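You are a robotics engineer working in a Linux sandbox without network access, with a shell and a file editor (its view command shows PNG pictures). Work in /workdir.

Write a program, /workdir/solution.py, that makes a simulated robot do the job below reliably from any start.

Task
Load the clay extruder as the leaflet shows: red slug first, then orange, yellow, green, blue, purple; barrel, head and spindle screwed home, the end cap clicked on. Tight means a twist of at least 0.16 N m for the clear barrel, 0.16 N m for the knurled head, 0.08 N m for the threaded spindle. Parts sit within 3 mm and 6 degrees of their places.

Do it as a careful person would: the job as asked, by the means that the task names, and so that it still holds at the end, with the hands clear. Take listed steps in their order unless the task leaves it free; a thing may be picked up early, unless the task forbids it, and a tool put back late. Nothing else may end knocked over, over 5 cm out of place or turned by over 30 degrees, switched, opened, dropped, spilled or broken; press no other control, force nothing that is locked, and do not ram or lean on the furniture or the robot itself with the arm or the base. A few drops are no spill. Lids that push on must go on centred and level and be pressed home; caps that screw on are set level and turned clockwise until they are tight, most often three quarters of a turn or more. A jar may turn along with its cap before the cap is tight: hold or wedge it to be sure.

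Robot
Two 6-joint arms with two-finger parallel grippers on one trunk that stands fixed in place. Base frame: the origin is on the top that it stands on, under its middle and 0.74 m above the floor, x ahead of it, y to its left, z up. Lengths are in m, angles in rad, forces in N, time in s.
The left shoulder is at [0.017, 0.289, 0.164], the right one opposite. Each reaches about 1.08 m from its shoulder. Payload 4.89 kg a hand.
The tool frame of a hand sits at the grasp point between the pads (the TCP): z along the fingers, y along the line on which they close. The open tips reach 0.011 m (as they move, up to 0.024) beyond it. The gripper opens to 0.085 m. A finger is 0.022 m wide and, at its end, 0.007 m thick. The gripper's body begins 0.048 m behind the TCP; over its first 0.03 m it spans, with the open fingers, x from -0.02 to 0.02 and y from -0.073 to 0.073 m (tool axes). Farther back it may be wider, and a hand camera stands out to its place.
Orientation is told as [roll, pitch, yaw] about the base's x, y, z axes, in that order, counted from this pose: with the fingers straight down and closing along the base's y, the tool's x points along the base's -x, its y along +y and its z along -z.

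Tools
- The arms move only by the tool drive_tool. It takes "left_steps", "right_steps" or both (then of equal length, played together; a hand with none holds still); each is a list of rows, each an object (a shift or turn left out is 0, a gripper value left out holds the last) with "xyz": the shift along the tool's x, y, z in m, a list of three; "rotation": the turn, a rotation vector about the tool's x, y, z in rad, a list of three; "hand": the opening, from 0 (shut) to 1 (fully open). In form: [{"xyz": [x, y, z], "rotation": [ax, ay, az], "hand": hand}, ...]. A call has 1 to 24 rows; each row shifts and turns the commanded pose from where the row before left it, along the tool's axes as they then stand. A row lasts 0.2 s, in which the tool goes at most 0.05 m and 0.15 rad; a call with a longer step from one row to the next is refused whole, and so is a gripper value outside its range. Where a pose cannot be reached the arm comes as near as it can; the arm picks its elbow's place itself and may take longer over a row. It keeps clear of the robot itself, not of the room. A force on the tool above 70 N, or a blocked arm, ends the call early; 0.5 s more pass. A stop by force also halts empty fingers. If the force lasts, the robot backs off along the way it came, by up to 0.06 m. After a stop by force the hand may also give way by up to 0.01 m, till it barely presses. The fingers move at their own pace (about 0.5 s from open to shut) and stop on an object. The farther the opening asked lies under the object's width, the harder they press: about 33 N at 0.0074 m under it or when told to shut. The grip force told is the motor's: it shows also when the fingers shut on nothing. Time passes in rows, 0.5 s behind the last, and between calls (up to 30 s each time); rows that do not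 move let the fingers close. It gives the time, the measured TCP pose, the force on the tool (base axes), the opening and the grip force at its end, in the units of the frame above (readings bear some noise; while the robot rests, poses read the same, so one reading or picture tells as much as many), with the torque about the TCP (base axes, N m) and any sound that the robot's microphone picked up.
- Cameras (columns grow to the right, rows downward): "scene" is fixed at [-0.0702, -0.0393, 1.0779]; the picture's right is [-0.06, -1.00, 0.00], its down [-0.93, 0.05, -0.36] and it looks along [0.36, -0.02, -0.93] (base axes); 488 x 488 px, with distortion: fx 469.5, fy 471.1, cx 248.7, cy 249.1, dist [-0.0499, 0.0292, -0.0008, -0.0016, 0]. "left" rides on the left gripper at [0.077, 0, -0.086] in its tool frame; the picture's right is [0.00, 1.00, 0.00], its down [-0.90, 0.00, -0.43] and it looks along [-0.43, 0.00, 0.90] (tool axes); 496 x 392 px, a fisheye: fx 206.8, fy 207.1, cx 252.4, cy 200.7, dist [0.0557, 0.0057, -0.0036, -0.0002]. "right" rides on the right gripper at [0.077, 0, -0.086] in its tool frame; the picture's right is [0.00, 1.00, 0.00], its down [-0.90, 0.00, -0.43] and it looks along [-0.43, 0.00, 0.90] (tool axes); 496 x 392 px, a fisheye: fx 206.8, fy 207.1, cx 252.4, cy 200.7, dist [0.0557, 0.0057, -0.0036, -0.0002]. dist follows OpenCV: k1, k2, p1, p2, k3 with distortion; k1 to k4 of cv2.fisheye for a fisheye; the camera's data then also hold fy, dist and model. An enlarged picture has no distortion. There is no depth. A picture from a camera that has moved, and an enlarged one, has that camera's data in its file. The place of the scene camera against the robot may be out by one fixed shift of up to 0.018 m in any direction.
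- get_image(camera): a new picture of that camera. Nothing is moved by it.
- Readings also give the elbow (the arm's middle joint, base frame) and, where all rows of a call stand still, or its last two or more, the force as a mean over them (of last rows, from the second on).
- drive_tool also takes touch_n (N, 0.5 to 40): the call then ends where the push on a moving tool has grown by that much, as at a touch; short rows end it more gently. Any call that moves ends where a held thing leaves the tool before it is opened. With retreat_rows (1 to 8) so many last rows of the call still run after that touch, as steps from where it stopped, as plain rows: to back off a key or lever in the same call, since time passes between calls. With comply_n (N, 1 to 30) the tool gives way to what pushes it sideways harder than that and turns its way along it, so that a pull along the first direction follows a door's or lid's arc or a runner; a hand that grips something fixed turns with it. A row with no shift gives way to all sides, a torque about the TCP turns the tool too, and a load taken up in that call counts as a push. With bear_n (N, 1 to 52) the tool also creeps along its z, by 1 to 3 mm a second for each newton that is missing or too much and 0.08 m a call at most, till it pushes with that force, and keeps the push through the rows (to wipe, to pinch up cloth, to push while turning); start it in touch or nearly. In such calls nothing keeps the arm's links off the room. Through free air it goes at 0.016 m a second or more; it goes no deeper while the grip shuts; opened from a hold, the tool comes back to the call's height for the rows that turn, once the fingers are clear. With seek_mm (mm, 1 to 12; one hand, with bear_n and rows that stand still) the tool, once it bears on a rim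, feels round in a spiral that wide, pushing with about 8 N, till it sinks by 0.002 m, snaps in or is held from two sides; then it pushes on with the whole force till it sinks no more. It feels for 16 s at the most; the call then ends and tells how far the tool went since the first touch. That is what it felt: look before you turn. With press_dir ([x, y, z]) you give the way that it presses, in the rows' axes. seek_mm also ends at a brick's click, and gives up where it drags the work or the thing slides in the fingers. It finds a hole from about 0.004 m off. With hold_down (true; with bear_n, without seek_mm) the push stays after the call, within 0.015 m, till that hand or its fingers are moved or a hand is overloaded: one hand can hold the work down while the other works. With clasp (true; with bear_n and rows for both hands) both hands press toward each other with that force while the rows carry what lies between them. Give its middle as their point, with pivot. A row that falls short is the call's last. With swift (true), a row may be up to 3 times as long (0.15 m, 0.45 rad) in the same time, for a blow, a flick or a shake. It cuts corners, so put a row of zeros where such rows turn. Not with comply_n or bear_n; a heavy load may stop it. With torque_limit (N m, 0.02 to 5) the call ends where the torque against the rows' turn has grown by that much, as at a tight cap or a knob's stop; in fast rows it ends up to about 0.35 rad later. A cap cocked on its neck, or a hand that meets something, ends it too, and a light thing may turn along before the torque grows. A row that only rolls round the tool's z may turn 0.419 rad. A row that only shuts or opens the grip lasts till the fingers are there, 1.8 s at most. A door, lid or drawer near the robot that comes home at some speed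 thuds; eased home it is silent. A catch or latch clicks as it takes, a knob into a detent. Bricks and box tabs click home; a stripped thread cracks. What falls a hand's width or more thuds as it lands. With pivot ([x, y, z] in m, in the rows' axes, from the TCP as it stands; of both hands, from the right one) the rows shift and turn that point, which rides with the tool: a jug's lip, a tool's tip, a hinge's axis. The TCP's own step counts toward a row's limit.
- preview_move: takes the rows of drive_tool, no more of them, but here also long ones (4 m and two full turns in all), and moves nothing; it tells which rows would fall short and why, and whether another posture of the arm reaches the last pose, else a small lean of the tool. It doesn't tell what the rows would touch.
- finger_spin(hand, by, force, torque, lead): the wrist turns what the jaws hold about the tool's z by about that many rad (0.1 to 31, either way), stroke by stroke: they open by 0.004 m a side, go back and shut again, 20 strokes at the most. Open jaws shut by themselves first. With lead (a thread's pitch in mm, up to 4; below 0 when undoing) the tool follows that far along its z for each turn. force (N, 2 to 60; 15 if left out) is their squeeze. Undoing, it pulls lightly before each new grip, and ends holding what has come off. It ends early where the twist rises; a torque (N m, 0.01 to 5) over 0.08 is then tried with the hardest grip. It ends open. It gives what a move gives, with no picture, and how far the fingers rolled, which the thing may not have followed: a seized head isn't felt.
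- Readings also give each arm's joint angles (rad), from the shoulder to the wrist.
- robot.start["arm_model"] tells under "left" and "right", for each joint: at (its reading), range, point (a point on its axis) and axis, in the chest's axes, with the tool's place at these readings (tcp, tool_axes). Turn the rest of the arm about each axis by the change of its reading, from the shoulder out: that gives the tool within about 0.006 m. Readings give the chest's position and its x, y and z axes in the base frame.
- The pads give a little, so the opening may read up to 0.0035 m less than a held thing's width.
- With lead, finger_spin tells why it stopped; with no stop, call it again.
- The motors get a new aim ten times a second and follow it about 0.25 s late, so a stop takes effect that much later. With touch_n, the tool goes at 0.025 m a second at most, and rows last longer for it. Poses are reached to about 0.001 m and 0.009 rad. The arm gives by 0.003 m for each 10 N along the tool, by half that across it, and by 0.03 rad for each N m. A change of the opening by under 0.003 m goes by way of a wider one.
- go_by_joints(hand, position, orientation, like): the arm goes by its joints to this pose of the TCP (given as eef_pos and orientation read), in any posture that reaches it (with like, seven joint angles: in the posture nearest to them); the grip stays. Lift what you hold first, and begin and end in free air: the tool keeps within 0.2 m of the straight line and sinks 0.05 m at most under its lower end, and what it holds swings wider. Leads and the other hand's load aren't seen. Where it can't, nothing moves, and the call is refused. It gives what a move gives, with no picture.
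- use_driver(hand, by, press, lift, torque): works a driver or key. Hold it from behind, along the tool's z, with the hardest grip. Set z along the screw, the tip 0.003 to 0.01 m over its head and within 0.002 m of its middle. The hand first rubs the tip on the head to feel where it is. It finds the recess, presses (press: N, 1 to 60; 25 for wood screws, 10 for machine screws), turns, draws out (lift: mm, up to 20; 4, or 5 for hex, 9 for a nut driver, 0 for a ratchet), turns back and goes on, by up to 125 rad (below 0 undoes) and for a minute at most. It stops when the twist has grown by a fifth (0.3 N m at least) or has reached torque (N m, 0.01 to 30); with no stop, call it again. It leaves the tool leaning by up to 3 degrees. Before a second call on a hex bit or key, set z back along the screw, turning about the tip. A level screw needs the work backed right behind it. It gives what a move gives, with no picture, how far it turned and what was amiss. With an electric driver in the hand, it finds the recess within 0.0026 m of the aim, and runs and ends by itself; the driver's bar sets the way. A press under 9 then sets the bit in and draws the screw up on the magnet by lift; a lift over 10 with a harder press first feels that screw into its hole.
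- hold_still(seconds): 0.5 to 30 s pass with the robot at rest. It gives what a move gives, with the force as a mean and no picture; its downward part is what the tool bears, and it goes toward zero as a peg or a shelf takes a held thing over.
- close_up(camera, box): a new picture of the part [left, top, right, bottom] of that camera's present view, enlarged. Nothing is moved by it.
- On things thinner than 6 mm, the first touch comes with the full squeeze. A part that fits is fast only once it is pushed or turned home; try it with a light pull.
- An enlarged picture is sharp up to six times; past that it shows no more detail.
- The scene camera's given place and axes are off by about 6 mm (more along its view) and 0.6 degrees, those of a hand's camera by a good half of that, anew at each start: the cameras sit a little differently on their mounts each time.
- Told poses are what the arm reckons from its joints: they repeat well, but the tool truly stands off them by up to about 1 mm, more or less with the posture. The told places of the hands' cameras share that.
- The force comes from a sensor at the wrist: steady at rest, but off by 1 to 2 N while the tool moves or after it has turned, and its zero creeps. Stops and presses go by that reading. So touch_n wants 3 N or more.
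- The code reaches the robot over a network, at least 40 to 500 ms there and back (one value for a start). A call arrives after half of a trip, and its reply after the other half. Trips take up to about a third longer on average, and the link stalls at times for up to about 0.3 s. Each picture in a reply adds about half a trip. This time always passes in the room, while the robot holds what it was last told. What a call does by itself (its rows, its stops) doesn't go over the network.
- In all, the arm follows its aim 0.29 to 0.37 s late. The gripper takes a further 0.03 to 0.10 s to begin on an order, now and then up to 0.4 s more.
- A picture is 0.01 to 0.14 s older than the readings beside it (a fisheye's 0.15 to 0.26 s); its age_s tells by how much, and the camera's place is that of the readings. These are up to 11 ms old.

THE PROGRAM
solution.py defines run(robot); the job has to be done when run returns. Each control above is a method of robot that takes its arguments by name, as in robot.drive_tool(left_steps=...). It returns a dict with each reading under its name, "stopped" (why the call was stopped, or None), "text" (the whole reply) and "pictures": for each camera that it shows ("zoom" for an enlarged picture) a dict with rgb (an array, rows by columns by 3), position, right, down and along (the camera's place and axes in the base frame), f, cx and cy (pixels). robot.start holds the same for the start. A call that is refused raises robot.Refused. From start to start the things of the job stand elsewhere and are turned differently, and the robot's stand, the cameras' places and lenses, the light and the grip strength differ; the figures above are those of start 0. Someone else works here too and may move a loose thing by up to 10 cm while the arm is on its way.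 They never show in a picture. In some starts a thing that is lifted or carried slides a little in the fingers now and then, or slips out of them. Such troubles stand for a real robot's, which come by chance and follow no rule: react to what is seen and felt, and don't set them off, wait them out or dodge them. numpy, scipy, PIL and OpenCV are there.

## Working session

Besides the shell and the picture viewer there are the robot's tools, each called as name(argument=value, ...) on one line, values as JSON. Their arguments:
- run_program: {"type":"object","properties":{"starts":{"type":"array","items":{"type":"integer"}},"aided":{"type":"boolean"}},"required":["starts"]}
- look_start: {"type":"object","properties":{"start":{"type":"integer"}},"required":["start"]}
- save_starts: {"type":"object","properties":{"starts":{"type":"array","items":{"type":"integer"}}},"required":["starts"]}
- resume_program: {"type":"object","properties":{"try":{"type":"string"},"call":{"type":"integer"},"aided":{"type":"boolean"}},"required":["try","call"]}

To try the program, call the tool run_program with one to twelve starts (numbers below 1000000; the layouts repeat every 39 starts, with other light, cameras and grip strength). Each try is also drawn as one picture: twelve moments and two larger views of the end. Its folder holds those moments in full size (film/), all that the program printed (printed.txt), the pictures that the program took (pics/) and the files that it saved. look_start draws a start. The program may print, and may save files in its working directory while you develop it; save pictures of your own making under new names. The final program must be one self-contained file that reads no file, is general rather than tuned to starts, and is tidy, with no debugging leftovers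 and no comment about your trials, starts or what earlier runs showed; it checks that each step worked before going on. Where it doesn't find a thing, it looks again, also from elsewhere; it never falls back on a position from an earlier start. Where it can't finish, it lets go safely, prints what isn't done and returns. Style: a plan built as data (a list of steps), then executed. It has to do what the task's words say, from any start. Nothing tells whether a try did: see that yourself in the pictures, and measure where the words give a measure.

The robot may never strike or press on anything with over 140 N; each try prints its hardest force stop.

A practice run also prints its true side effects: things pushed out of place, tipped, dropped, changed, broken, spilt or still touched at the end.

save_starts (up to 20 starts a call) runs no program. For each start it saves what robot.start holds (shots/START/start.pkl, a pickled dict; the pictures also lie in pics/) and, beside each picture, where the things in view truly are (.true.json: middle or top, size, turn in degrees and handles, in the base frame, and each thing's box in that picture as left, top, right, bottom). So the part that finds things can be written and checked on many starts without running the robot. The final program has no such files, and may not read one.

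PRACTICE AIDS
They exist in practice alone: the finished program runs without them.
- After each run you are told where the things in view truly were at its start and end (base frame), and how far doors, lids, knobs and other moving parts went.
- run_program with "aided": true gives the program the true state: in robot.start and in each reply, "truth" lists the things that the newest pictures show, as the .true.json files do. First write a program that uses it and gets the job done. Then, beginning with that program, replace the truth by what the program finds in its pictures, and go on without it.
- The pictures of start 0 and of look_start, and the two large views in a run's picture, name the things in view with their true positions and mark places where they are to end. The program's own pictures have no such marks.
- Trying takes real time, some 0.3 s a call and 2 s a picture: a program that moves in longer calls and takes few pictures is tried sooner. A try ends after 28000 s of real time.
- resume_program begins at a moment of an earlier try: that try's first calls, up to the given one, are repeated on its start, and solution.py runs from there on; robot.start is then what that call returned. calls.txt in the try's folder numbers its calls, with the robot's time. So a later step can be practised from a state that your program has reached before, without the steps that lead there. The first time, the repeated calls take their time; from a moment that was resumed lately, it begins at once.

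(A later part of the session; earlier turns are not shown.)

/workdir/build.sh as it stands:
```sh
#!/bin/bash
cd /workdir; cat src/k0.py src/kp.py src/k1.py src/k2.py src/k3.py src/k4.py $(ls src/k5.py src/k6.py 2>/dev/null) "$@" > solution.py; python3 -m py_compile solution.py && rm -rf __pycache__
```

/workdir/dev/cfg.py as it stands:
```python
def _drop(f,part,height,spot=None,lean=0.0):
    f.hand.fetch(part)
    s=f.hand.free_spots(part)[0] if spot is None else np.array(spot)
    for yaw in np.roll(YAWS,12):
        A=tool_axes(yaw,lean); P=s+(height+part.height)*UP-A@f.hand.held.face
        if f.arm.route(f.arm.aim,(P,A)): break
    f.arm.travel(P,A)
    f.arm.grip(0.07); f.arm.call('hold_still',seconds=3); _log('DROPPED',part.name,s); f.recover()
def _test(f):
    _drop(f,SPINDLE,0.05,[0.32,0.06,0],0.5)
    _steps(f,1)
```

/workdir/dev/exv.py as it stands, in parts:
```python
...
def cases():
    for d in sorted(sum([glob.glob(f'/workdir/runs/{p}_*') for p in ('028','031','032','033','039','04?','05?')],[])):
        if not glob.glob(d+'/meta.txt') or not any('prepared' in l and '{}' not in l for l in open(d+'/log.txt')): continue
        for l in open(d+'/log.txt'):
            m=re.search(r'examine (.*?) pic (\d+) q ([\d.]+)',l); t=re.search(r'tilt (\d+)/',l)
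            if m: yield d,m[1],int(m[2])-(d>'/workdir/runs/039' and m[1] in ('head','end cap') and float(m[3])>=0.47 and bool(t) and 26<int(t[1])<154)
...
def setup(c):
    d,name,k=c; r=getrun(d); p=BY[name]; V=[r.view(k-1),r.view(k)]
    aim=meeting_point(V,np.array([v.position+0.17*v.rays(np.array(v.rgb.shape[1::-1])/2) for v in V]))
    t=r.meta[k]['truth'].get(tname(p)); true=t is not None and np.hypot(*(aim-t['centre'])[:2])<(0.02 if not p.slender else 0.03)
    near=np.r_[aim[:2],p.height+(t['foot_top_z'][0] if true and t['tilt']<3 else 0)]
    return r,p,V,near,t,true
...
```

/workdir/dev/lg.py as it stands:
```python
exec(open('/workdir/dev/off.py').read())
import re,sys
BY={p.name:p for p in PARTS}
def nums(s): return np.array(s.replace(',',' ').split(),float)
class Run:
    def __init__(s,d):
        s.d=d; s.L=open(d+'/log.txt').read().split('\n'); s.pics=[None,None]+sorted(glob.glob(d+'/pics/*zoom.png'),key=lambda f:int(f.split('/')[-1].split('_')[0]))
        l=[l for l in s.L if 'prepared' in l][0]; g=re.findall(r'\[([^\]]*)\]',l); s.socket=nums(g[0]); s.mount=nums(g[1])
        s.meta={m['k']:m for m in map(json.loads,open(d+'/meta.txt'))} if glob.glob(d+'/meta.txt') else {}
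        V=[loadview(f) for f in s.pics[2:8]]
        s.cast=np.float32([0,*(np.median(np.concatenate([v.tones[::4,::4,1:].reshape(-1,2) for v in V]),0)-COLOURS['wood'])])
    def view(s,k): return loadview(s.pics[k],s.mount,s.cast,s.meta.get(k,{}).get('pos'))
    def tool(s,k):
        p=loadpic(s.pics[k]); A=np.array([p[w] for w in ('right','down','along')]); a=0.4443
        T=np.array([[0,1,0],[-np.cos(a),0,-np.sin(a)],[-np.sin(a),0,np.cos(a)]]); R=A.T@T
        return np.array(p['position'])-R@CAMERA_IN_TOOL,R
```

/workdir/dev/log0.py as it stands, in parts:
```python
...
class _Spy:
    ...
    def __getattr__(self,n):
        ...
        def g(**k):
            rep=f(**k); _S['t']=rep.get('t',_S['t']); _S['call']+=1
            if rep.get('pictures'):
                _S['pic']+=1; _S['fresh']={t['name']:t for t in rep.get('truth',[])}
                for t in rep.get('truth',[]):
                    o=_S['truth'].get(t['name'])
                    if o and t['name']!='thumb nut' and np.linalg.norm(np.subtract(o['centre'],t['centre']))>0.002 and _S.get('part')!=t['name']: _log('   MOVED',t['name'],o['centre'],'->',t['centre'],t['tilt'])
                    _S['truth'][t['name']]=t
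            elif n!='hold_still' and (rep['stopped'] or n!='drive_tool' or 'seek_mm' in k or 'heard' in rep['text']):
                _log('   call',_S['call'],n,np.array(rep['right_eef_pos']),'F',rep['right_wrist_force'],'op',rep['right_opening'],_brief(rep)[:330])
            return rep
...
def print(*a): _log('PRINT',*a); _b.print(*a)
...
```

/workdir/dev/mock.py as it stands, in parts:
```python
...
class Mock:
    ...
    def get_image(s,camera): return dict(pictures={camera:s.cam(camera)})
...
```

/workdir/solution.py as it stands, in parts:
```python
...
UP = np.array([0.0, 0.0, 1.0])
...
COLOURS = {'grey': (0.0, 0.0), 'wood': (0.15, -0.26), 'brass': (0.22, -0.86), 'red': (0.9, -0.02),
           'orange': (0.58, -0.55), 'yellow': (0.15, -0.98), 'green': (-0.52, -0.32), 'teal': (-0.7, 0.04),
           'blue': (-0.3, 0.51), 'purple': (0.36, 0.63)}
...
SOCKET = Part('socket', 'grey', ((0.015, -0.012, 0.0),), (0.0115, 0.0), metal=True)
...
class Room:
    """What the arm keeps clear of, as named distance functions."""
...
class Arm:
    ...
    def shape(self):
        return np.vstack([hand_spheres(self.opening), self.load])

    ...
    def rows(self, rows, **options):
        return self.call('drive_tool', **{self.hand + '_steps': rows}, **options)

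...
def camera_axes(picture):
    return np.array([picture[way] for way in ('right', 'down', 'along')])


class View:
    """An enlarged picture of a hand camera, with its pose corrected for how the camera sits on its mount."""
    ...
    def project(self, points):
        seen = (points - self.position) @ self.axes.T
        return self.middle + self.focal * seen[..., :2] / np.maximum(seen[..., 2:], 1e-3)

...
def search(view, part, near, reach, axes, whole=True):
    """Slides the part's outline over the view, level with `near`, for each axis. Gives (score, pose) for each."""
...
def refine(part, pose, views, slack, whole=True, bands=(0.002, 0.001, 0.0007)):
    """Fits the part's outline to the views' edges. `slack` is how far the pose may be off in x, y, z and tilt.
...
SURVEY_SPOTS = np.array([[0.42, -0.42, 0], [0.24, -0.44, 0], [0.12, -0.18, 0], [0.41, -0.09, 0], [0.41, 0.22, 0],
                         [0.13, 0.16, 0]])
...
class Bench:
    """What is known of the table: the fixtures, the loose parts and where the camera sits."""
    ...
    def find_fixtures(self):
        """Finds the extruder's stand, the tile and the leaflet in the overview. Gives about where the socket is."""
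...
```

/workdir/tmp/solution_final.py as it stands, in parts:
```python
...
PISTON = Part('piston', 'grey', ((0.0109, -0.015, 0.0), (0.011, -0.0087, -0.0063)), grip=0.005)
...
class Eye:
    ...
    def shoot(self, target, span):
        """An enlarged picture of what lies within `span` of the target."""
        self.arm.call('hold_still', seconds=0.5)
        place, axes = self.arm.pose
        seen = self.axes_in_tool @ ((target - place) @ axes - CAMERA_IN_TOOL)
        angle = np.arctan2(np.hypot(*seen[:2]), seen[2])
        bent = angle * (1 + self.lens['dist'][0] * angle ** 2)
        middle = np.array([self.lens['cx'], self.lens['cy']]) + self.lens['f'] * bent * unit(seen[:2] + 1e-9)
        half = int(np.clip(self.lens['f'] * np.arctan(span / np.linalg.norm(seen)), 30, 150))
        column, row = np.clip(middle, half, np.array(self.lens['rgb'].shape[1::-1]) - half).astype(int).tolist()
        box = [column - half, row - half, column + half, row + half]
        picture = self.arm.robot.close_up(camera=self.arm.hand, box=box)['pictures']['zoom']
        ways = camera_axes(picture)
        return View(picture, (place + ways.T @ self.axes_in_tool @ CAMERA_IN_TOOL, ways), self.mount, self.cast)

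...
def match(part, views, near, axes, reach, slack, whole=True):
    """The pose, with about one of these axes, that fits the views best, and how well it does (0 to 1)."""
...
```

```bash
cd /workdir && cat > dev/calall.py <<'EOF'
import sys, json, glob, pickle, os, multiprocessing as mp
exec(open('/workdir/solution.py').read())
cv2.setNumThreads(1)
def load(f,cast=np.zeros(3,np.float32)):
    j=json.load(open(f[:-4]+'.json')); j['rgb']=cv2.imread(f)[...,::-1]
    return View(j,(np.array(j['position']),camera_axes(j)),np.zeros(6),cast)
class A: room=Room()
class E: mount=np.zeros(6); cast=np.zeros(3,np.float32)
RADII=[float(a) for a in sys.argv[1:]]
def one(d):
    Z=sorted(glob.glob(d+'/pics/*_zoom.png'),key=lambda f:int(f.split('/')[-1].split('_')[0]))
    key='/workdir/tmp/cal_'+d.split('/')[-1]+'.pkl'
    if os.path.exists(key): s,cast=pickle.load(open(key,'rb'))
    else:
        b=Bench(A,E)
        ov=[(load(f),s) for f,s in zip(Z[:6],SURVEY_SPOTS)]
        tints = np.concatenate([view.tones[::4, ::4, 1:].reshape(-1, 2) for view, _ in ov])
        cast = np.float32([0, *(np.median(tints, 0) - COLOURS['wood'])])
        for v,_ in ov: v.tones-=cast
        b.overview=ov; s=b.find_fixtures(); pickle.dump((s,cast),open(key,'wb'))
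    V=[load(f,cast) for f in Z[6:12]]; res={}
    for r in RADII:
        S=SOCKET._replace(body=((r,-0.012,0.0),)); rows=[]
        for v in V:
            sc,p=search(v,S,s,0.015,[UP],whole=False)[0]
            p2,fit=refine(S,p,[v],[0.002,0.002,0.004,0.001],whole=False)
            rows.append([fit[0,0],fit[0,1],(p2.face[2]-s[2])*1000,*v.project(p2.face),v.focal/np.linalg.norm(s-v.position)/1000])
        res[r]=np.array(rows)
    return d,res
if __name__=='__main__':
    D=sorted(sum([glob.glob(f'/workdir/runs/{p}_*') for p in ('049','050','051','057')],[]))
    with mp.Pool(2) as P: R=P.map(one,D)
    pickle.dump(R,open('/workdir/tmp/calall.pkl','wb'))
    for r in RADII:
        F=np.array([x[1][r] for x in R])
        print(r,'n',F.shape[:2],'fit<.4',(F[...,0]<0.4).sum(),'<.7',(F[...,0]<0.7).sum(),'<.85',(F[...,0]<0.85).sum(),'min %.2f mean %.3f bore %.2f'%(F[...,0].min(),F[...,0].mean(),F[...,1].mean()),'dz %.1f sd %.1f'%(F[...,2].mean(),F[...,2].std()))
EOF
time python3 dev/calall.py 0.0138 0.014 0.0142 0.0144 0.0146 0.0148 0.015
```

```text
0.0138 n (42, 6) fit<.4 1 <.7 8 <.85 8 min 0.33 mean 0.959 bore 0.64 dz 1.6 sd 3.1
0.014 n (42, 6) fit<.4 0 <.7 6 <.85 6 min 0.45 mean 0.963 bore 0.64 dz 1.0 sd 3.3
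0.0142 n (42, 6) fit<.4 0 <.7 2 <.85 2 min 0.43 mean 0.969 bore 0.65 dz 0.4 sd 3.4
0.0144 n (42, 6) fit<.4 1 <.7 1 <.85 1 min 0.38 mean 0.971 bore 0.66 dz -0.4 sd 3.3
0.0146 n (42, 6) fit<.4 1 <.7 3 <.85 3 min 0.39 mean 0.967 bore 0.66 dz -1.2 sd 3.1
0.0148 n (42, 6) fit<.4 5 <.7 5 <.85 10 min 0.31 mean 0.957 bore 0.64 dz -2.3 sd 3.0
0.015 n (42, 6) fit<.4 11 <.7 32 <.85 47 min 0.14 mean 0.891 bore 0.55 dz -3.1 sd 2.9
real	2m9.545s
user	3m41.563s
sys	0m10.704s
```

```bash
cd /workdir && python3 - <<'EOF'
import pickle, numpy as np
R=pickle.load(open('tmp/calall.pkl','rb'))
a=np.array([x[1][0.015] for x in R]); b=np.array([x[1][0.0144] for x in R])
d=(b[...,3:5]-a[...,3:5])/a[...,5:6]
good=(a[...,0]>0.85)&(b[...,0]>0.85)
for k in range(6): print(k,good[:,k].sum(),d[good[:,k],k].mean(0).round(2),d[good[:,k],k].std(0).round(2),'| accepted but poor:',np.linalg.norm(d[(a[:,k,0]>0.4)&~good[:,k],k],axis=1).round(1))
EOF
awk 'NR>=125 && NR<=300' runs/057_start411/calls.txt | grep -n -v -E "xxxx" | cut -d: -f2 | tr '\n' ';' | sed 's/ s / /g; s/drive_tool/d/g; s/hold_still/h/g; s/close_up/C/g'; echo; cat dev/log0.py | head -60; cat dev/resume.py | head -40
```

```text
0 35 [ 0. -0.] [0.05 0.04] | accepted but poor: [0.6 0.3 0.4 0.4 0.6]
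1 29 [ 0.   -0.01] [0.01 0.09] | accepted but poor: [1.9 2.  0.5 1.8 0.6 0.9 1.6 1.9 0.7 0.5 1.3 2.1]
2 37 [ 0.02 -0.03] [0.02 0.07] | accepted but poor: [0.4 0.2 0.2]
3 41 [-0.01 -0.  ] [0.01 0.01] | accepted but poor: [0.1]
4 23 [-0.01  0.07] [0.04 0.15] | accepted but poor: [0.6 2.2 0.6 0.1 1.6 0.3 0.6 0.1 0.5 0.2 0.6 0.6 0.5]
5 39 [0.01 0.01] [0.02 0.01] | accepted but poor: [0.3 0.4 0.2]
125 215.1 d;126 216.8 d;127 219.2 d;128 222.1 d;129 223.4 d;130 224.3 d;131 227.7 d;132 228.7 d;133 230.4 d;134 235.8 d;135 236.8 h;136 236.9 C;137 239.9 d;138 240.9 h;139 241.0 C;140 242.1 d;141 243.7 d;142 244.7 h;143 244.9 C;144 247.3 d;145 248.1 d;146 249.4 d;147 250.5 d;148 252.2 d;149 255.1 d;150 256.0 d;151 259.6 d;152 260.7 d;153 262.3 d;154 265.4 d;155 266.5 h;156 266.5 C;157 268.9 d;158 270.0 h;159 270.0 C;160 271.4 d;161 273.0 d;162 274.1 h;163 274.3 C;164 276.5 d;165 277.4 d;166 278.2 d;167 279.1 d;168 280.6 d;169 281.7 d;170 283.3 d;171 286.6 d;172 290.4 d;173 291.5 d;174 293.1 d;175 295.7 d;176 296.7 h;177 296.8 C;178 298.5 d;179 299.6 h;180 299.6 C;181 301.3 d;182 302.3 d;183 303.4 h;184 303.4 C;185 305.8 d;186 307.0 d;187 308.1 d;188 309.8 d;189 311.7 d;190 313.1 d;191 314.0 d;192 314.9 d;193 315.8 d;194 317.9 d;195 319.0 d;196 320.5 d;197 322.2 d;198 323.2 h;199 323.3 C;200 326.5 d;201 327.5 h;202 327.6 C;203 331.4 d;204 332.4 h;205 332.5 C;206 334.3 d;207 335.4 h;208 335.4 C;209 336.6 d;210 337.7 d;211 338.7 h;212 338.8 C;213 341.1 d;214 342.0 d;215 342.9 d;216 344.2 d;217 345.9 d;218 347.5 d;219 350.4 d;220 351.9 d;221 352.8 d;222 355.3 d;223 356.4 d;224 357.9 d;225 359.7 d;226 360.8 h;227 360.8 C;228 363.5 d;229 364.5 h;230 364.6 C;231 368.2 d;232 369.3 h;233 369.3 C;234 371.1 d;235 372.1 h;236 372.2 C;237 373.2 d;238 374.2 d;239 375.2 h;240 375.3 C;241 376.8 d;242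 377.6 d;243 378.5 d;244 381.0 d;245 382.7 d;246 385.0 d;247 388.1 d;248 389.5 d;249 393.0 d;250 393.8 d;251 395.9 d;252 398.3 d;253 399.2 d;254 400.1 d;255 401.4 d;256 402.6 d;257 403.6 d;258 405.3 d;259 407.1 d;260 408.1 h;261 408.2 C;262 410.0 d;263 411.1 h;264 411.1 C;265 415.4 d;266 421.0 d;267 421.9 d;268 422.9 h;269 423.0 C;270 424.2 d;271 427.5 d;272 428.5 h;273 428.6 C;274 430.4 d;275 431.4 h;276 431.5 C;277 436.4 d;278 439.7 d;279 440.8 h;280 440.8 C;281 442.1 d;282 444.6 d;283 445.7 h;284 445.7 C;285 447.5 d;286 448.6 h;287 448.6 C;288 454.2 d;289 455.7 d;290 456.8 h;291 456.8 C;292 458.4 d;293 460.9 d;294 462.6 d;295 464.2 d;296 466.0 d;297 469.7 d;298 470.5 d;299 474.2 d;300 475.2 d;

import json as _json, time as _time, builtins as _b
np.set_printoptions(precision=4, suppress=True, linewidth=200)
_L=open('log.txt','w'); _S={}
def _log(*a):
    _L.write('%6.1f '%_S['t']+' '.join(str(x) for x in a)+'\n'); _L.flush()
_TN={'die':'brass die','barrel':'clear barrel','piston':'white piston','head':'knurled head','spindle':'threaded spindle','end cap':'teal end cap'}
def _brief(rep):
    skip=('t:','left_','right_','chest','right joints','left joints','stops so')
    return ' | '.join(l for l in rep['text'].split('\n') if not l.startswith(skip)).replace('the commanded pose now lies on the row\'s line, as far along as the tool got','').replace('the force on the tool changed by as much as was asked','TOUCH').replace('(right hand)','')
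class _Spy:
    def __init__(self,robot):
        self.r=robot; self.start=robot.start; self.Refused=robot.Refused; _S.update(t=0.0,truth={},pic=0,call=0,fresh={})
    def __getattr__(self,n):
        f=getattr(self.r,n)
        def g(**k):
            rep=f(**k); _S['t']=rep.get('t',_S['t']); _S['call']+=1
            if rep.get('pictures'):
                _S['pic']+=1; _S['fresh']={t['name']:t for t in rep.get('truth',[])}
                for t in rep.get('truth',[]):
                    o=_S['truth'].get(t['name'])
                    if o and t['name']!='thumb nut' and np.linalg.norm(np.subtract(o['centre'],t['centre']))>0.002 and _S.get('part')!=t['name']: _log('   MOVED',t['name'],o['centre'],'->',t['centre'],t['tilt'])
                    _S['truth'][t['name']]=t
            elif n!='hold_still' and (rep['stopped'] or n!='drive_tool' or 'seek_mm' in k or 'heard' in rep['text']):
                _log('   call',_S['call'],n,np.array(rep['right_eef_pos']),'F',rep['right_wrist_force'],'op',rep['right_opening'],_brief(rep)[:330])
            return rep
        return g
def _true(part):
    t=_S['fresh'].get(_TN.get(part.name,part.name.replace(' slug',' clay slug')))
    return t
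def _cmp(part,pose):
    t=_true(part)
    if not t or pose is None: return ''
    c=pose.face+pose.axis*(max(h for _,_,h in part.body)+0.001*(part is PISTON)-part.height)/2
    return 'err %s tilt %d/%d z %s'%((1000*(c-t['centre'])).round(1),np.degrees(pose.tilt),t['tilt'],t['foot_top_z'])
def _wrap(cls,name,after):
    f=getattr(cls,name)
    def g(self,*a,**k):
        r=f(self,*a,**k); after(self,r,*a,**k); return r
    setattr(cls,name,g)
_M=open('meta.txt','w')
def _sh(s,v,*a): _M.write(_json.dumps(dict(k=_S['pic'],pos=v.told[0].tolist(),tcp=s.arm.pose[0].tolist(),R=s.arm.pose[1].tolist(),truth=_S['fresh']))+'\n'); _M.flush()
_wrap(Eye,'shoot',_sh)
def _ex(s,r,part,lead): _log('  examine',part.name,'pic',_S['pic'],'q %.2f'%r[0],r[1].face,_cmp(part,r[1]))
def _gl(s,r,part,pose,**k): _log('  glance',part.name,'pic',_S['pic'],'q %.2f'%r[0],'moved',(1000*(r[1].face-pose.face)@s.bench.arm.pose[1]).round(1),'before',_cmp(part,pose),'| after',_cmp(part,r[1])[:24])
def _pk(s,r,part): _S['part']=_TN.get(part.name,part.name.replace(' slug',' clay slug')); _log('  picked',part.name,'call',_S['call'],'square',r,'held',s.held.face,'lean %.3f'%s.lean,'op',s.arm.opening,'F',s.arm.reading['right_wrist_force'])
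_wrap(Finder,'examine',_ex); _wrap(Finder,'glance',_gl); _wrap(Hand,'pick',_pk)
_wrap(Hand,'set_down',lambda s,r,*a:_log('  set down call',_S['call'],s.arm.pose[0]))
_wrap(Fitter,'explore',lambda s,r,step:_log('prepared',s.bench.socket,s.eye.mount,{p.name:q.face[:2].round(2).tolist() for p,q in s.bench.poses.items()}))
_wrap(Hand,'lower',lambda s,r,face,hole:_log('  lowered call',_S['call'],'face-rests %.1f'%(1000*r),'xy',(1000*(s.carried.face-face))[:2].round(1)))
def _ca(s,r,step,*a):
    if False: s.eye.shoot(s.hand.carried.face,0.04); _log('  inhand',step.part.name,'pic',_S['pic'],_cmp(step.part,s.hand.carried))
_wrap(Fitter,'hover',_ca)
_wrap(Fitter,'tamp',lambda s,r,step:_log('  tamped'))
_match=match
def match(part,views,near,axes,reach,slack,whole=True):
    r=_match(part,views,near,axes,reach,slack,whole)
    if reach==0.006: _log('  inspect',part.name,'pic',_S['pic'],'q %.2f'%r[0],'off',(1000*(r[1].face-near)).round(1),_cmp(part,r[1]),(_true(part) or {}).get('centre'))
    return r
_wrap(Fitter,'attempt',lambda s,r,step:_log('DONE' if r else 'FAILED',step,'call',_S['call'],'cpu %.0f'%_time.process_time()))

# dev: resume driver. RUN, CALL and optional hook set by dev/cfg.py
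import glob as _glob, pickle as _pk
def _restore(robot):
    st=_pk.load(open('/workdir/tmp/state.pkl','rb'))
    f=Fitter(robot); b=f.bench
    f.idle.follow=lambda q:True; sh=f.arm.shift; f.arm.shift=f.idle.shift=lambda *a,**k:True; f.park(None); f.arm.shift=sh
    f.eye.mount,f.eye.cast,b.socket=st['mount'],st['cast'],st['socket']
    b.overview=[(View(p,told,st['mount'],st['cast']),spot) for (p,told),spot in zip(st['overview'],SURVEY_SPOTS)]
    b.find_fixtures(); BY={p.name:p for p in PARTS}
    for n,face in st['poses'].items(): f.finder.accept(BY[n],Pose(np.array(face),UP))
    b.hole=st['hole']; b.solids['block']=lambda points: post_distance(points,b.hole,0.036,BLOCK_TOP)
    f.done=[s for s in LEAFLET if str(s) in st['done']]
    if f.done and HEAD in [s.part for s in f.done]: f.done=LEAFLET[:LEAFLET.index(f.done[-1])+1]
    for s in f.done: b.note(s.part,Pose(f.on_axis(s.home),UP))
    return f
def run(robot):
    global _AIDED
    _AIDED=True
    f=_restore(_Spy(robot)); _log('prepared',f.bench.socket,f.eye.mount,{})
    _test(f)
def _steps(f,count=99):
    for step in [s for s in LEAFLET if s not in f.done][:count]:
        if not f.attempt(step): print('gave up',step); return
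```

```bash
cd /workdir && cp -r src src_bak7 && cat > solution.py <<'EOF'
def run(robot):
    s = robot.start
    print(s['text'][:900])
    for cam in ('right', 'scene'):
        r = robot.get_image(camera=cam)
        for t in r.get('truth', []):
            if 'barrel' in t['name'] or 'ring' in t['name'] or 'die' in t['name']:
                print(cam, t)
EOF
python3 - <<'EOF'
import json,glob
for f in sorted(glob.glob('/workdir/runs/057_start411/pics/2[2-9]*_zoom.json')):
    j=json.load(open(f)); print(f[-13:], j['position'], j['along'])
EOF
```

```text
229_zoom.json [0.2613, -0.0502, 0.2085] [0.3728, 0.2161, -0.9024]
232_zoom.json [0.3343, -0.0926, 0.1801] [-0.1716, 0.105, -0.9795]
236_zoom.json [0.1063, 0.2452, 0.1974] [0.3746, 0.215, -0.9019]
239_zoom.json [0.0492, 0.2126, 0.1637] [0.3745, 0.2149, -0.902]
243_zoom.json [0.0396, 0.2068, 0.1616] [0.3744, 0.2147, -0.902]
259_zoom.json [0.2609, -0.05, 0.2085] [0.4145, -0.1081, -0.9035]
262_zoom.json [0.3207, -0.1088, 0.1799] [-0.1451, 0.1423, -0.9791]
266_zoom.json [0.3309, 0.3319, 0.3015] [0.2095, -0.3679, -0.906]
269_zoom.json [0.2976, 0.3894, 0.2679] [0.2096, -0.368, -0.9059]
273_zoom.json [0.2918, 0.3986, 0.2433] [0.2092, -0.3681, -0.906]
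295_zoom.json [0.2616, 0.059, 0.299] [0.2116, -0.3714, -0.9041]
299_zoom.json [0.2287, 0.1166, 0.2661] [0.2114, -0.3715, -0.904]
```

```bash
cd /workdir && python3 - <<'EOF'
import glob
Z=sorted(glob.glob('runs/057_start411/pics/*_zoom.json'),key=lambda f:int(f.split('/')[-1].split('_')[0]))
C=[l.split() for l in open('runs/057_start411/calls.txt')]
K=[c for c in C if c[-1]=='close_up']
m={int(z.split('/')[-1].split('_')[0]):int(k[0]) for z,k in zip(Z,K)}
print(m[273],m[295])
for a,b in zip(C[m[273]-2:m[295]],C[m[273]-1:m[295]]): print(b[0],'%.1f'%(float(b[1])-float(a[1])),b[-1])
EOF
```

```text
240 261
240 0.1 close_up
241 1.5 drive_tool
242 0.8 drive_tool
243 0.9 drive_tool
244 2.5 drive_tool
245 1.7 drive_tool
246 2.3 drive_tool
247 3.1 drive_tool
248 1.4 drive_tool
249 3.5 drive_tool
250 0.8 drive_tool
251 2.1 drive_tool
252 2.4 drive_tool
253 0.9 drive_tool
254 0.9 drive_tool
255 1.3 drive_tool
256 1.2 drive_tool
257 1.0 drive_tool
258 1.7 drive_tool
259 1.8 drive_tool
260 1.0 hold_still
261 0.1 close_up
```

resume_program(try="057_start411", call=251, aided=true)

```text
start 411: the program ran to its end; ended at 396 s after 2 calls; force stops 0; side effects: extruder barrel is still touched; picture: runs/058_start411/film.png
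truly, at the start (base frame, m): brass die middle [0.357, 0.053, 0.006], turned -143.0 degrees; seal ring middle [0.105, 0.245, 0.004], turned -127.0 degrees; red clay slug middle [0.213, -0.003, 0.01], turned -67.0 degrees; orange clay slug middle [0.098, -0.041, 0.006], turned 122.0 degrees; yellow clay slug middle [0.406, 0.06, 0.006], turned 58.0 degrees; green clay slug middle [0.41, -0.038, 0.006], turned 138.0 degrees; blue clay slug middle [0.098, -0.175, 0.006], turned 127.0 degrees; purple clay slug middle [0.358, -0.126, 0.006], turned 99.0 degrees; white piston middle [0.026, 0.111, 0.008], turned -50.0 degrees; hand wheel middle [0.332, -0.328, 0.006], turned 87.0 degrees; clear barrel middle [0.329, 0.332, 0.056], turned 39.0 degrees; knurled head middle [0.126, -0.116, 0.011], turned -70.0 degrees; threaded spindle middle [0.341, -0.228, 0.058], turned -79.0 degrees; teal end cap middle [0.094, 0.007, 0.008], turned 167.0 degrees; extruder leaflet middle [0.556, 0.023, 0.133], turned -89.0 degrees; drilled pine block middle [0.341, -0.228, 0.018], turned -79.0 degrees
truly, at the end (base frame, m): brass die middle [0.26, -0.05, 0.065], turned -135.0 degrees; seal ring middle [0.26, -0.051, 0.066], turned -139.0 degrees; red clay slug middle [0.16, -0.02, 0.006], turned -78.0 degrees; orange clay slug middle [0.1, 0.179, 0.006], turned 137.0 degrees; yellow clay slug middle [0.406, 0.06, 0.006], turned 58.0 degrees; green clay slug middle [0.41, -0.038, 0.006], turned 138.0 degrees; blue clay slug middle [0.399, -0.3, 0.006], turned 82.0 degrees; purple clay slug middle [0.358, -0.126, 0.006], turned 99.0 degrees; white piston middle [0.16, 0.22, 0.008], turned -65.0 degrees; hand wheel middle [0.332, -0.328, 0.006], turned 87.0 degrees; clear barrel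 middle [0.255, -0.026, 0.134], turned 31.0 degrees; knurled head middle [0.126, -0.116, 0.011], turned -70.0 degrees; threaded spindle middle [0.341, -0.228, 0.058], turned -79.0 degrees; teal end cap middle [0.219, 0.24, 0.008], turned 152.0 degrees; drilled pine block middle [0.341, -0.228, 0.018], turned -79.0 degrees; white glazed tile middle [0.23, -0.25, 0.003], turned -90.0 degrees
t: 395.9
left_eef_pos: [-0.3063, 0.7407, 0.3927]
left_orientation: [0.0, 0.002, 2.698]
left_wrist_force: [-4.6, 5.2, -0.8]
left_torque: [-0.87, -0.66, -0.03]
left_opening: 0.0851
left_grip_force: 0.1
left_joint angles: [-2.702, -0.049, 0.0, 1.501, 1.45, 1.571, -0.003]
left_elbow: [0.0819, 0.417, 0.5889]
right_eef_pos: [0.2598, -0.0496, 0.2041]
right_orientation: [-0.002, 0.007, -1.309]
right_wrist_force: [-0.2, -0.1, -1.8]
right_torque: [0.01, -0.03, -0.01]
right_opening: 0.0276
right_grip_force: 33.1
right_joint angles: [0.749, -0.164, 0.0, 2.093, 1.93, 1.566, 2.058]
right_elbow: [0.0049, -0.4618, 0.5829]
right joints allow a turn about the tool's z of: [0.873, -5.061]
chest position: [-0.0001, 0.0001, 0.1639]
chest axes: [[1.0, 0.0, 0.0], [0.0, 1.0, 0.0], [0.0, 0.0, 1.0]]
right {'name': 'brass die', 'centre': [0.26, -0.05, 0.065], 'size': [0.022, 0.022, 0.011], 'yaw': -135.0, 'tilt': 0, 'foot_top_z': [0.059, 0.07]}
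right {'name': 'seal ring', 'centre': [0.26, -0.051, 0.066], 'size': [0.029, 0.028, 0.008], 'yaw': -139.0, 'tilt': 0, 'foot_top_z': [0.062, 0.07]}
right {'name': 'clear barrel', 'centre': [0.255, -0.026, 0.134], 'size': [0.039, 0.037, 0.111], 'yaw': 31.0, 'tilt': 27, 'foot_top_z': [0.073, 0.195]}
scene {'name': 'brass die', 'centre': [0.26, -0.05, 0.065], 'size': [0.022, 0.022, 0.011], 'yaw': -135.0, 'tilt': 0, 'foot_top_z': [0.059, 0.07]}
scene {'name': 'seal ring', 'centre': [0.26, -0.051, 0.066], 'size': [0.029, 0.028, 0.008], 'yaw': -139.0, 'tilt': 0, 'foot_top_z': [0.062, 0.07]}
scene {'name': 'clear barrel', 'centre': [0.255, -0.026, 0.134], 'size': [0.039, 0.037, 0.111], 'yaw': 31.0, 'tilt': 27, 'foot_top_z': [0.073, 0.194]}
```

resume_program(try="057_start411", call=246, aided=true)

```text
start 411: the program ran to its end; ended at 385 s after 2 calls; force stops 0; side effects: extruder barrel is still touched; picture: runs/059_start411/film.png
truly, at the start (base frame, m): brass die middle [0.357, 0.053, 0.006], turned -143.0 degrees; seal ring middle [0.105, 0.245, 0.004], turned -127.0 degrees; red clay slug middle [0.213, -0.003, 0.01], turned -67.0 degrees; orange clay slug middle [0.098, -0.041, 0.006], turned 122.0 degrees; yellow clay slug middle [0.406, 0.06, 0.006], turned 58.0 degrees; green clay slug middle [0.41, -0.038, 0.006], turned 138.0 degrees; blue clay slug middle [0.098, -0.175, 0.006], turned 127.0 degrees; purple clay slug middle [0.358, -0.126, 0.006], turned 99.0 degrees; white piston middle [0.026, 0.111, 0.008], turned -50.0 degrees; hand wheel middle [0.332, -0.328, 0.006], turned 87.0 degrees; clear barrel middle [0.329, 0.332, 0.056], turned 39.0 degrees; knurled head middle [0.126, -0.116, 0.011], turned -70.0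 degrees; threaded spindle middle [0.341, -0.228, 0.058], turned -79.0 degrees; teal end cap middle [0.094, 0.007, 0.008], turned 167.0 degrees; extruder leaflet middle [0.556, 0.023, 0.133], turned -89.0 degrees; drilled pine block middle [0.341, -0.228, 0.018], turned -79.0 degrees
truly, at the end (base frame, m): brass die middle [0.26, -0.05, 0.065], turned -143.0 degrees; seal ring middle [0.26, -0.049, 0.066], turned -157.0 degrees; red clay slug middle [0.16, -0.02, 0.006], turned -78.0 degrees; orange clay slug middle [0.1, 0.179, 0.006], turned 137.0 degrees; yellow clay slug middle [0.406, 0.06, 0.006], turned 58.0 degrees; green clay slug middle [0.41, -0.038, 0.006], turned 138.0 degrees; blue clay slug middle [0.399, -0.3, 0.006], turned 82.0 degrees; purple clay slug middle [0.358, -0.126, 0.006], turned 99.0 degrees; white piston middle [0.16, 0.22, 0.008], turned -65.0 degrees; hand wheel middle [0.332, -0.328, 0.006], turned 87.0 degrees; clear barrel middle [0.328, 0.332, 0.08], turned 48.0 degrees; knurled head middle [0.126, -0.116, 0.011], turned -70.0 degrees; threaded spindle middle [0.341, -0.228, 0.058], turned -79.0 degrees; teal end cap middle [0.219, 0.24, 0.008], turned 152.0 degrees; gear cover middle [0.23, 0.38, 0.013], turned -90.0 degrees; thumb nut middle [0.265, 0.457, 0.009], turned 90.0 degrees
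t: 385.0
left_eef_pos: [-0.3063, 0.7407, 0.3927]
left_orientation: [0.0, 0.002, 2.698]
left_wrist_force: [-5.1, 5.7, -0.8]
left_torque: [-0.92, -0.73, -0.02]
left_opening: 0.0851
left_grip_force: 0.1
left_joint angles: [-2.702, -0.049, 0.0, 1.501, 1.45, 1.571, -0.003]
left_elbow: [0.0819, 0.417, 0.5889]
right_eef_pos: [0.3293, 0.3324, 0.156]
right_orientation: [0.0, 0.007, -1.047]
right_wrist_force: [0.1, 0.1, -1.2]
right_torque: [0.0, 0.01, -0.04]
right_opening: 0.0276
right_grip_force: 33.4
right_joint angles: [1.056, 0.785, 0.0, 0.958, 1.747, 1.564, 2.105]
right_elbow: [0.2019, -0.1548, 0.4649]
right joints allow a turn about the tool's z of: [0.873, -5.061]
chest position: [-0.0001, 0.0001, 0.1639]
chest axes: [[1.0, 0.0, 0.0], [0.0, 1.0, 0.0], [0.0, 0.0, 1.0]]
right {'name': 'brass die', 'centre': [0.26, -0.05, 0.065], 'size': [0.022, 0.022, 0.011], 'yaw': -143.0, 'tilt': 0, 'foot_top_z': [0.059, 0.07]}
right {'name': 'seal ring', 'centre': [0.26, -0.049, 0.066], 'size': [0.029, 0.028, 0.008], 'yaw': -157.0, 'tilt': 0, 'foot_top_z': [0.062, 0.07]}
right {'name': 'clear barrel', 'centre': [0.328, 0.332, 0.08], 'size': [0.039, 0.037, 0.111], 'yaw': 48.0, 'tilt': 0, 'foot_top_z': [0.024, 0.136]}
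scene {'name': 'brass die', 'centre': [0.26, -0.05, 0.065], 'size': [0.022, 0.022, 0.011], 'yaw': -143.0, 'tilt': 0, 'foot_top_z': [0.059, 0.07]}
scene {'name': 'seal ring', 'centre': [0.26, -0.049, 0.066], 'size': [0.029, 0.028, 0.008], 'yaw': -157.0, 'tilt': 0, 'foot_top_z': [0.062, 0.07]}
scene {'name': 'clear barrel', 'centre': [0.328, 0.332, 0.08], 'size': [0.039, 0.037, 0.111], 'yaw': 48.0, 'tilt': 0, 'foot_top_z': [0.024, 0.136]}
```

```bash
cd /workdir && ./build.sh && cat dev/dd.py | head -40; cat dev/sub.py; cat > dev/radii.py <<'EOF'
# radius sweep on logged examines (upright, true)
import sys
ARGS=sys.argv[1:]; sys.argv=['x']
exec(open('/workdir/dev/exv.py').read())
DR=[-0.0006,-0.0003,0.0,0.0003]
def sweep(c):
    r,p,V,near,t,true=setup(c)
    if not true or t['tilt']>3: return None
    out=[]
    for dr in DR:
        b=((p.body[0][0]+dr,)+p.body[0][1:],)+p.body[1:]
        pp=p._replace(body=b)
        ways=[pp] if pp.reversible or pp.slender else [pp,pp._replace(bores=pp.bores[::-1])]
        q,pose=max((match(e,V,near,[UP],0.02,[0.003,0.003,0.004,0.03],not p.slender) for e in ways),key=lambda e:e[0])
        mid=pose.face+pose.axis*(p.top+0.001*(p is PISTON and p.top==0)-p.height)/2
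        out.append([q,np.hypot(*(mid-t['centre'])[:2])*1000,(mid-t['centre'])[2]*1000])
    return c[1],np.array(out)
C=[c for c in cases() if 'slug' not in c[1]]
print(len(C))
with mp.Pool(2) as P: R=[x for x in P.map(sweep,C,4) if x]
for name in sorted({n for n,_ in R}):
    A=np.array([a for n,a in R if n==name]); print(name,len(A))
    for k,dr in enumerate(DR): print('   dr %+.1f q min %.2f p10 %.2f med %.2f | xy med %.2f max %.2f | z %.1f..%.1f'%(dr*1000,A[:,k,0].min(),np.percentile(A[:,k,0],10),np.median(A[:,k,0]),np.median(A[:,k,1]),A[:,k,1].max(),A[:,k,2].min(),A[:,k,2].max()))
EOF
time timeout 570 python3 dev/radii.py
```

```text
exec(open('/workdir/dev/lg.py').read())
def drops():
    for f in sorted(glob.glob('/workdir/runs/*/drops.json')):
        d=f[:-11]; r=Run(d)
        r.pics=[None]+sorted([p for p in glob.glob(d+'/pics/*.png')],key=lambda f:int(f.split('/')[-1].split('_')[0]))
        r.pics=[None]+[p for p in r.pics[1:] if not p.split('/')[-1].startswith('000')]
        for rec in json.load(open(f)): yield r,rec
def crop(v,c,span=0.03,n=300):
    u=v.project(np.array(c)); h=span*v.focal/np.linalg.norm(v.position-c); M=np.float32([[n/2/h,0,n/2-u[0]*n/2/h],[0,n/2/h,n/2-u[1]*n/2/h]])
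    return cv2.warpAffine(v.rgb,M,(n,n),flags=cv2.INTER_CUBIC),M
def sub(f,a,b):
    f='/workdir/'+f; s=open(f).read(); assert s.count(a)>=1,(f,a); open(f,'w').write(s.replace(a,b))
1269
barrel 163
   dr -0.6 q min 0.45 p10 0.73 med 0.80 | xy med 0.98 max 2.87 | z -6.1..3.9
   dr -0.3 q min 0.71 p10 0.80 med 0.84 | xy med 0.75 max 1.63 | z 0.1..3.9
   dr +0.0 q min 0.73 p10 0.81 med 0.85 | xy med 0.71 max 1.62 | z -0.1..4.0
   dr +0.3 q min 0.73 p10 0.80 med 0.84 | xy med 0.68 max 1.74 | z -0.7..3.7
die 95
   dr -0.6 q min 0.77 p10 0.85 med 0.88 | xy med 0.53 max 1.76 | z -1.4..2.7
   dr -0.3 q min 0.79 p10 0.85 med 0.89 | xy med 0.51 max 1.43 | z -1.8..2.2
   dr +0.0 q min 0.78 p10 0.85 med 0.88 | xy med 0.56 max 1.43 | z -2.6..1.6
   dr +0.3 q min 0.78 p10 0.84 med 0.87 | xy med 0.56 max 1.45 | z -3.0..1.2
end cap 144
   dr -0.6 q min 0.87 p10 0.89 med 0.90 | xy med 0.55 max 1.57 | z -1.9..2.0
   dr -0.3 q min 0.87 p10 0.89 med 0.90 | xy med 0.54 max 1.52 | z -2.4..1.4
   dr +0.0 q min 0.87 p10 0.88 med 0.89 | xy med 0.53 max 1.47 | z -3.0..0.7
   dr +0.3 q min 0.83 p10 0.85 med 0.86 | xy med 0.53 max 1.41 | z -3.7..0.3
hand wheel 98
   dr -0.6 q min 0.69 p10 0.74 med 0.78 | xy med 0.49 max 1.44 | z -0.6..2.4
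   dr -0.3 q min 0.68 p10 0.73 med 0.78 | xy med 0.52 max 1.43 | z -1.2..1.6
   dr +0.0 q min 0.69 p10 0.72 med 0.78 | xy med 0.58 max 1.45 | z -2.0..0.8
   dr +0.3 q min 0.69 p10 0.71 med 0.77 | xy med 0.64 max 1.49 | z -2.9..0.1
head 97
   dr -0.6 q min 0.61 p10 0.69 med 0.72 | xy med 0.57 max 1.59 | z -0.5..2.7
   dr -0.3 q min 0.70 p10 0.79 med 0.82 | xy med 0.56 max 1.47 | z -0.5..2.6
   dr +0.0 q min 0.75 p10 0.85 med 0.87 | xy med 0.61 max 1.40 | z -0.8..2.4
   dr +0.3 q min 0.78 p10 0.85 med 0.88 | xy med 0.61 max 1.40 | z -1.1..1.9
piston 102
   dr -0.6 q min 0.62 p10 0.67 med 0.89 | xy med 0.53 max 1.47 | z 0.1..6.2
   dr -0.3 q min 0.64 p10 0.69 med 0.90 | xy med 0.53 max 1.31 | z -0.6..3.2
   dr +0.0 q min 0.64 p10 0.68 med 0.89 | xy med 0.54 max 1.24 | z -1.2..2.6
   dr +0.3 q min 0.65 p10 0.67 med 0.86 | xy med 0.56 max 1.33 | z -2.3..1.6
seal ring 103
   dr -0.6 q min 0.74 p10 0.78 med 0.81 | xy med 0.61 max 1.94 | z 0.1..3.8
   dr -0.3 q min 0.75 p10 0.79 med 0.82 | xy med 0.62 max 1.93 | z -0.2..3.4
   dr +0.0 q min 0.74 p10 0.77 med 0.80 | xy med 0.56 max 1.80 | z -0.7..3.0
   dr +0.3 q min 0.72 p10 0.75 med 0.79 | xy med 0.52 max 1.71 | z -1.5..2.4
spindle 158
   dr -0.6 q min 0.63 p10 0.73 med 0.76 | xy med 0.66 max 1.40 | z -1.8..2.5
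   dr -0.3 q min 0.58 p10 0.70 med 0.74 | xy med 0.62 max 1.56 | z -2.2..2.3
   dr +0.0 q min 0.56 p10 0.68 med 0.72 | xy med 0.56 max 1.24 | z -2.5..1.8
   dr +0.3 q min 0.57 p10 0.66 med 0.71 | xy med 0.52 max 1.33 | z -2.9..1.1
real	6m15.116s
user	11m5.445s
sys	1m6.867s
```

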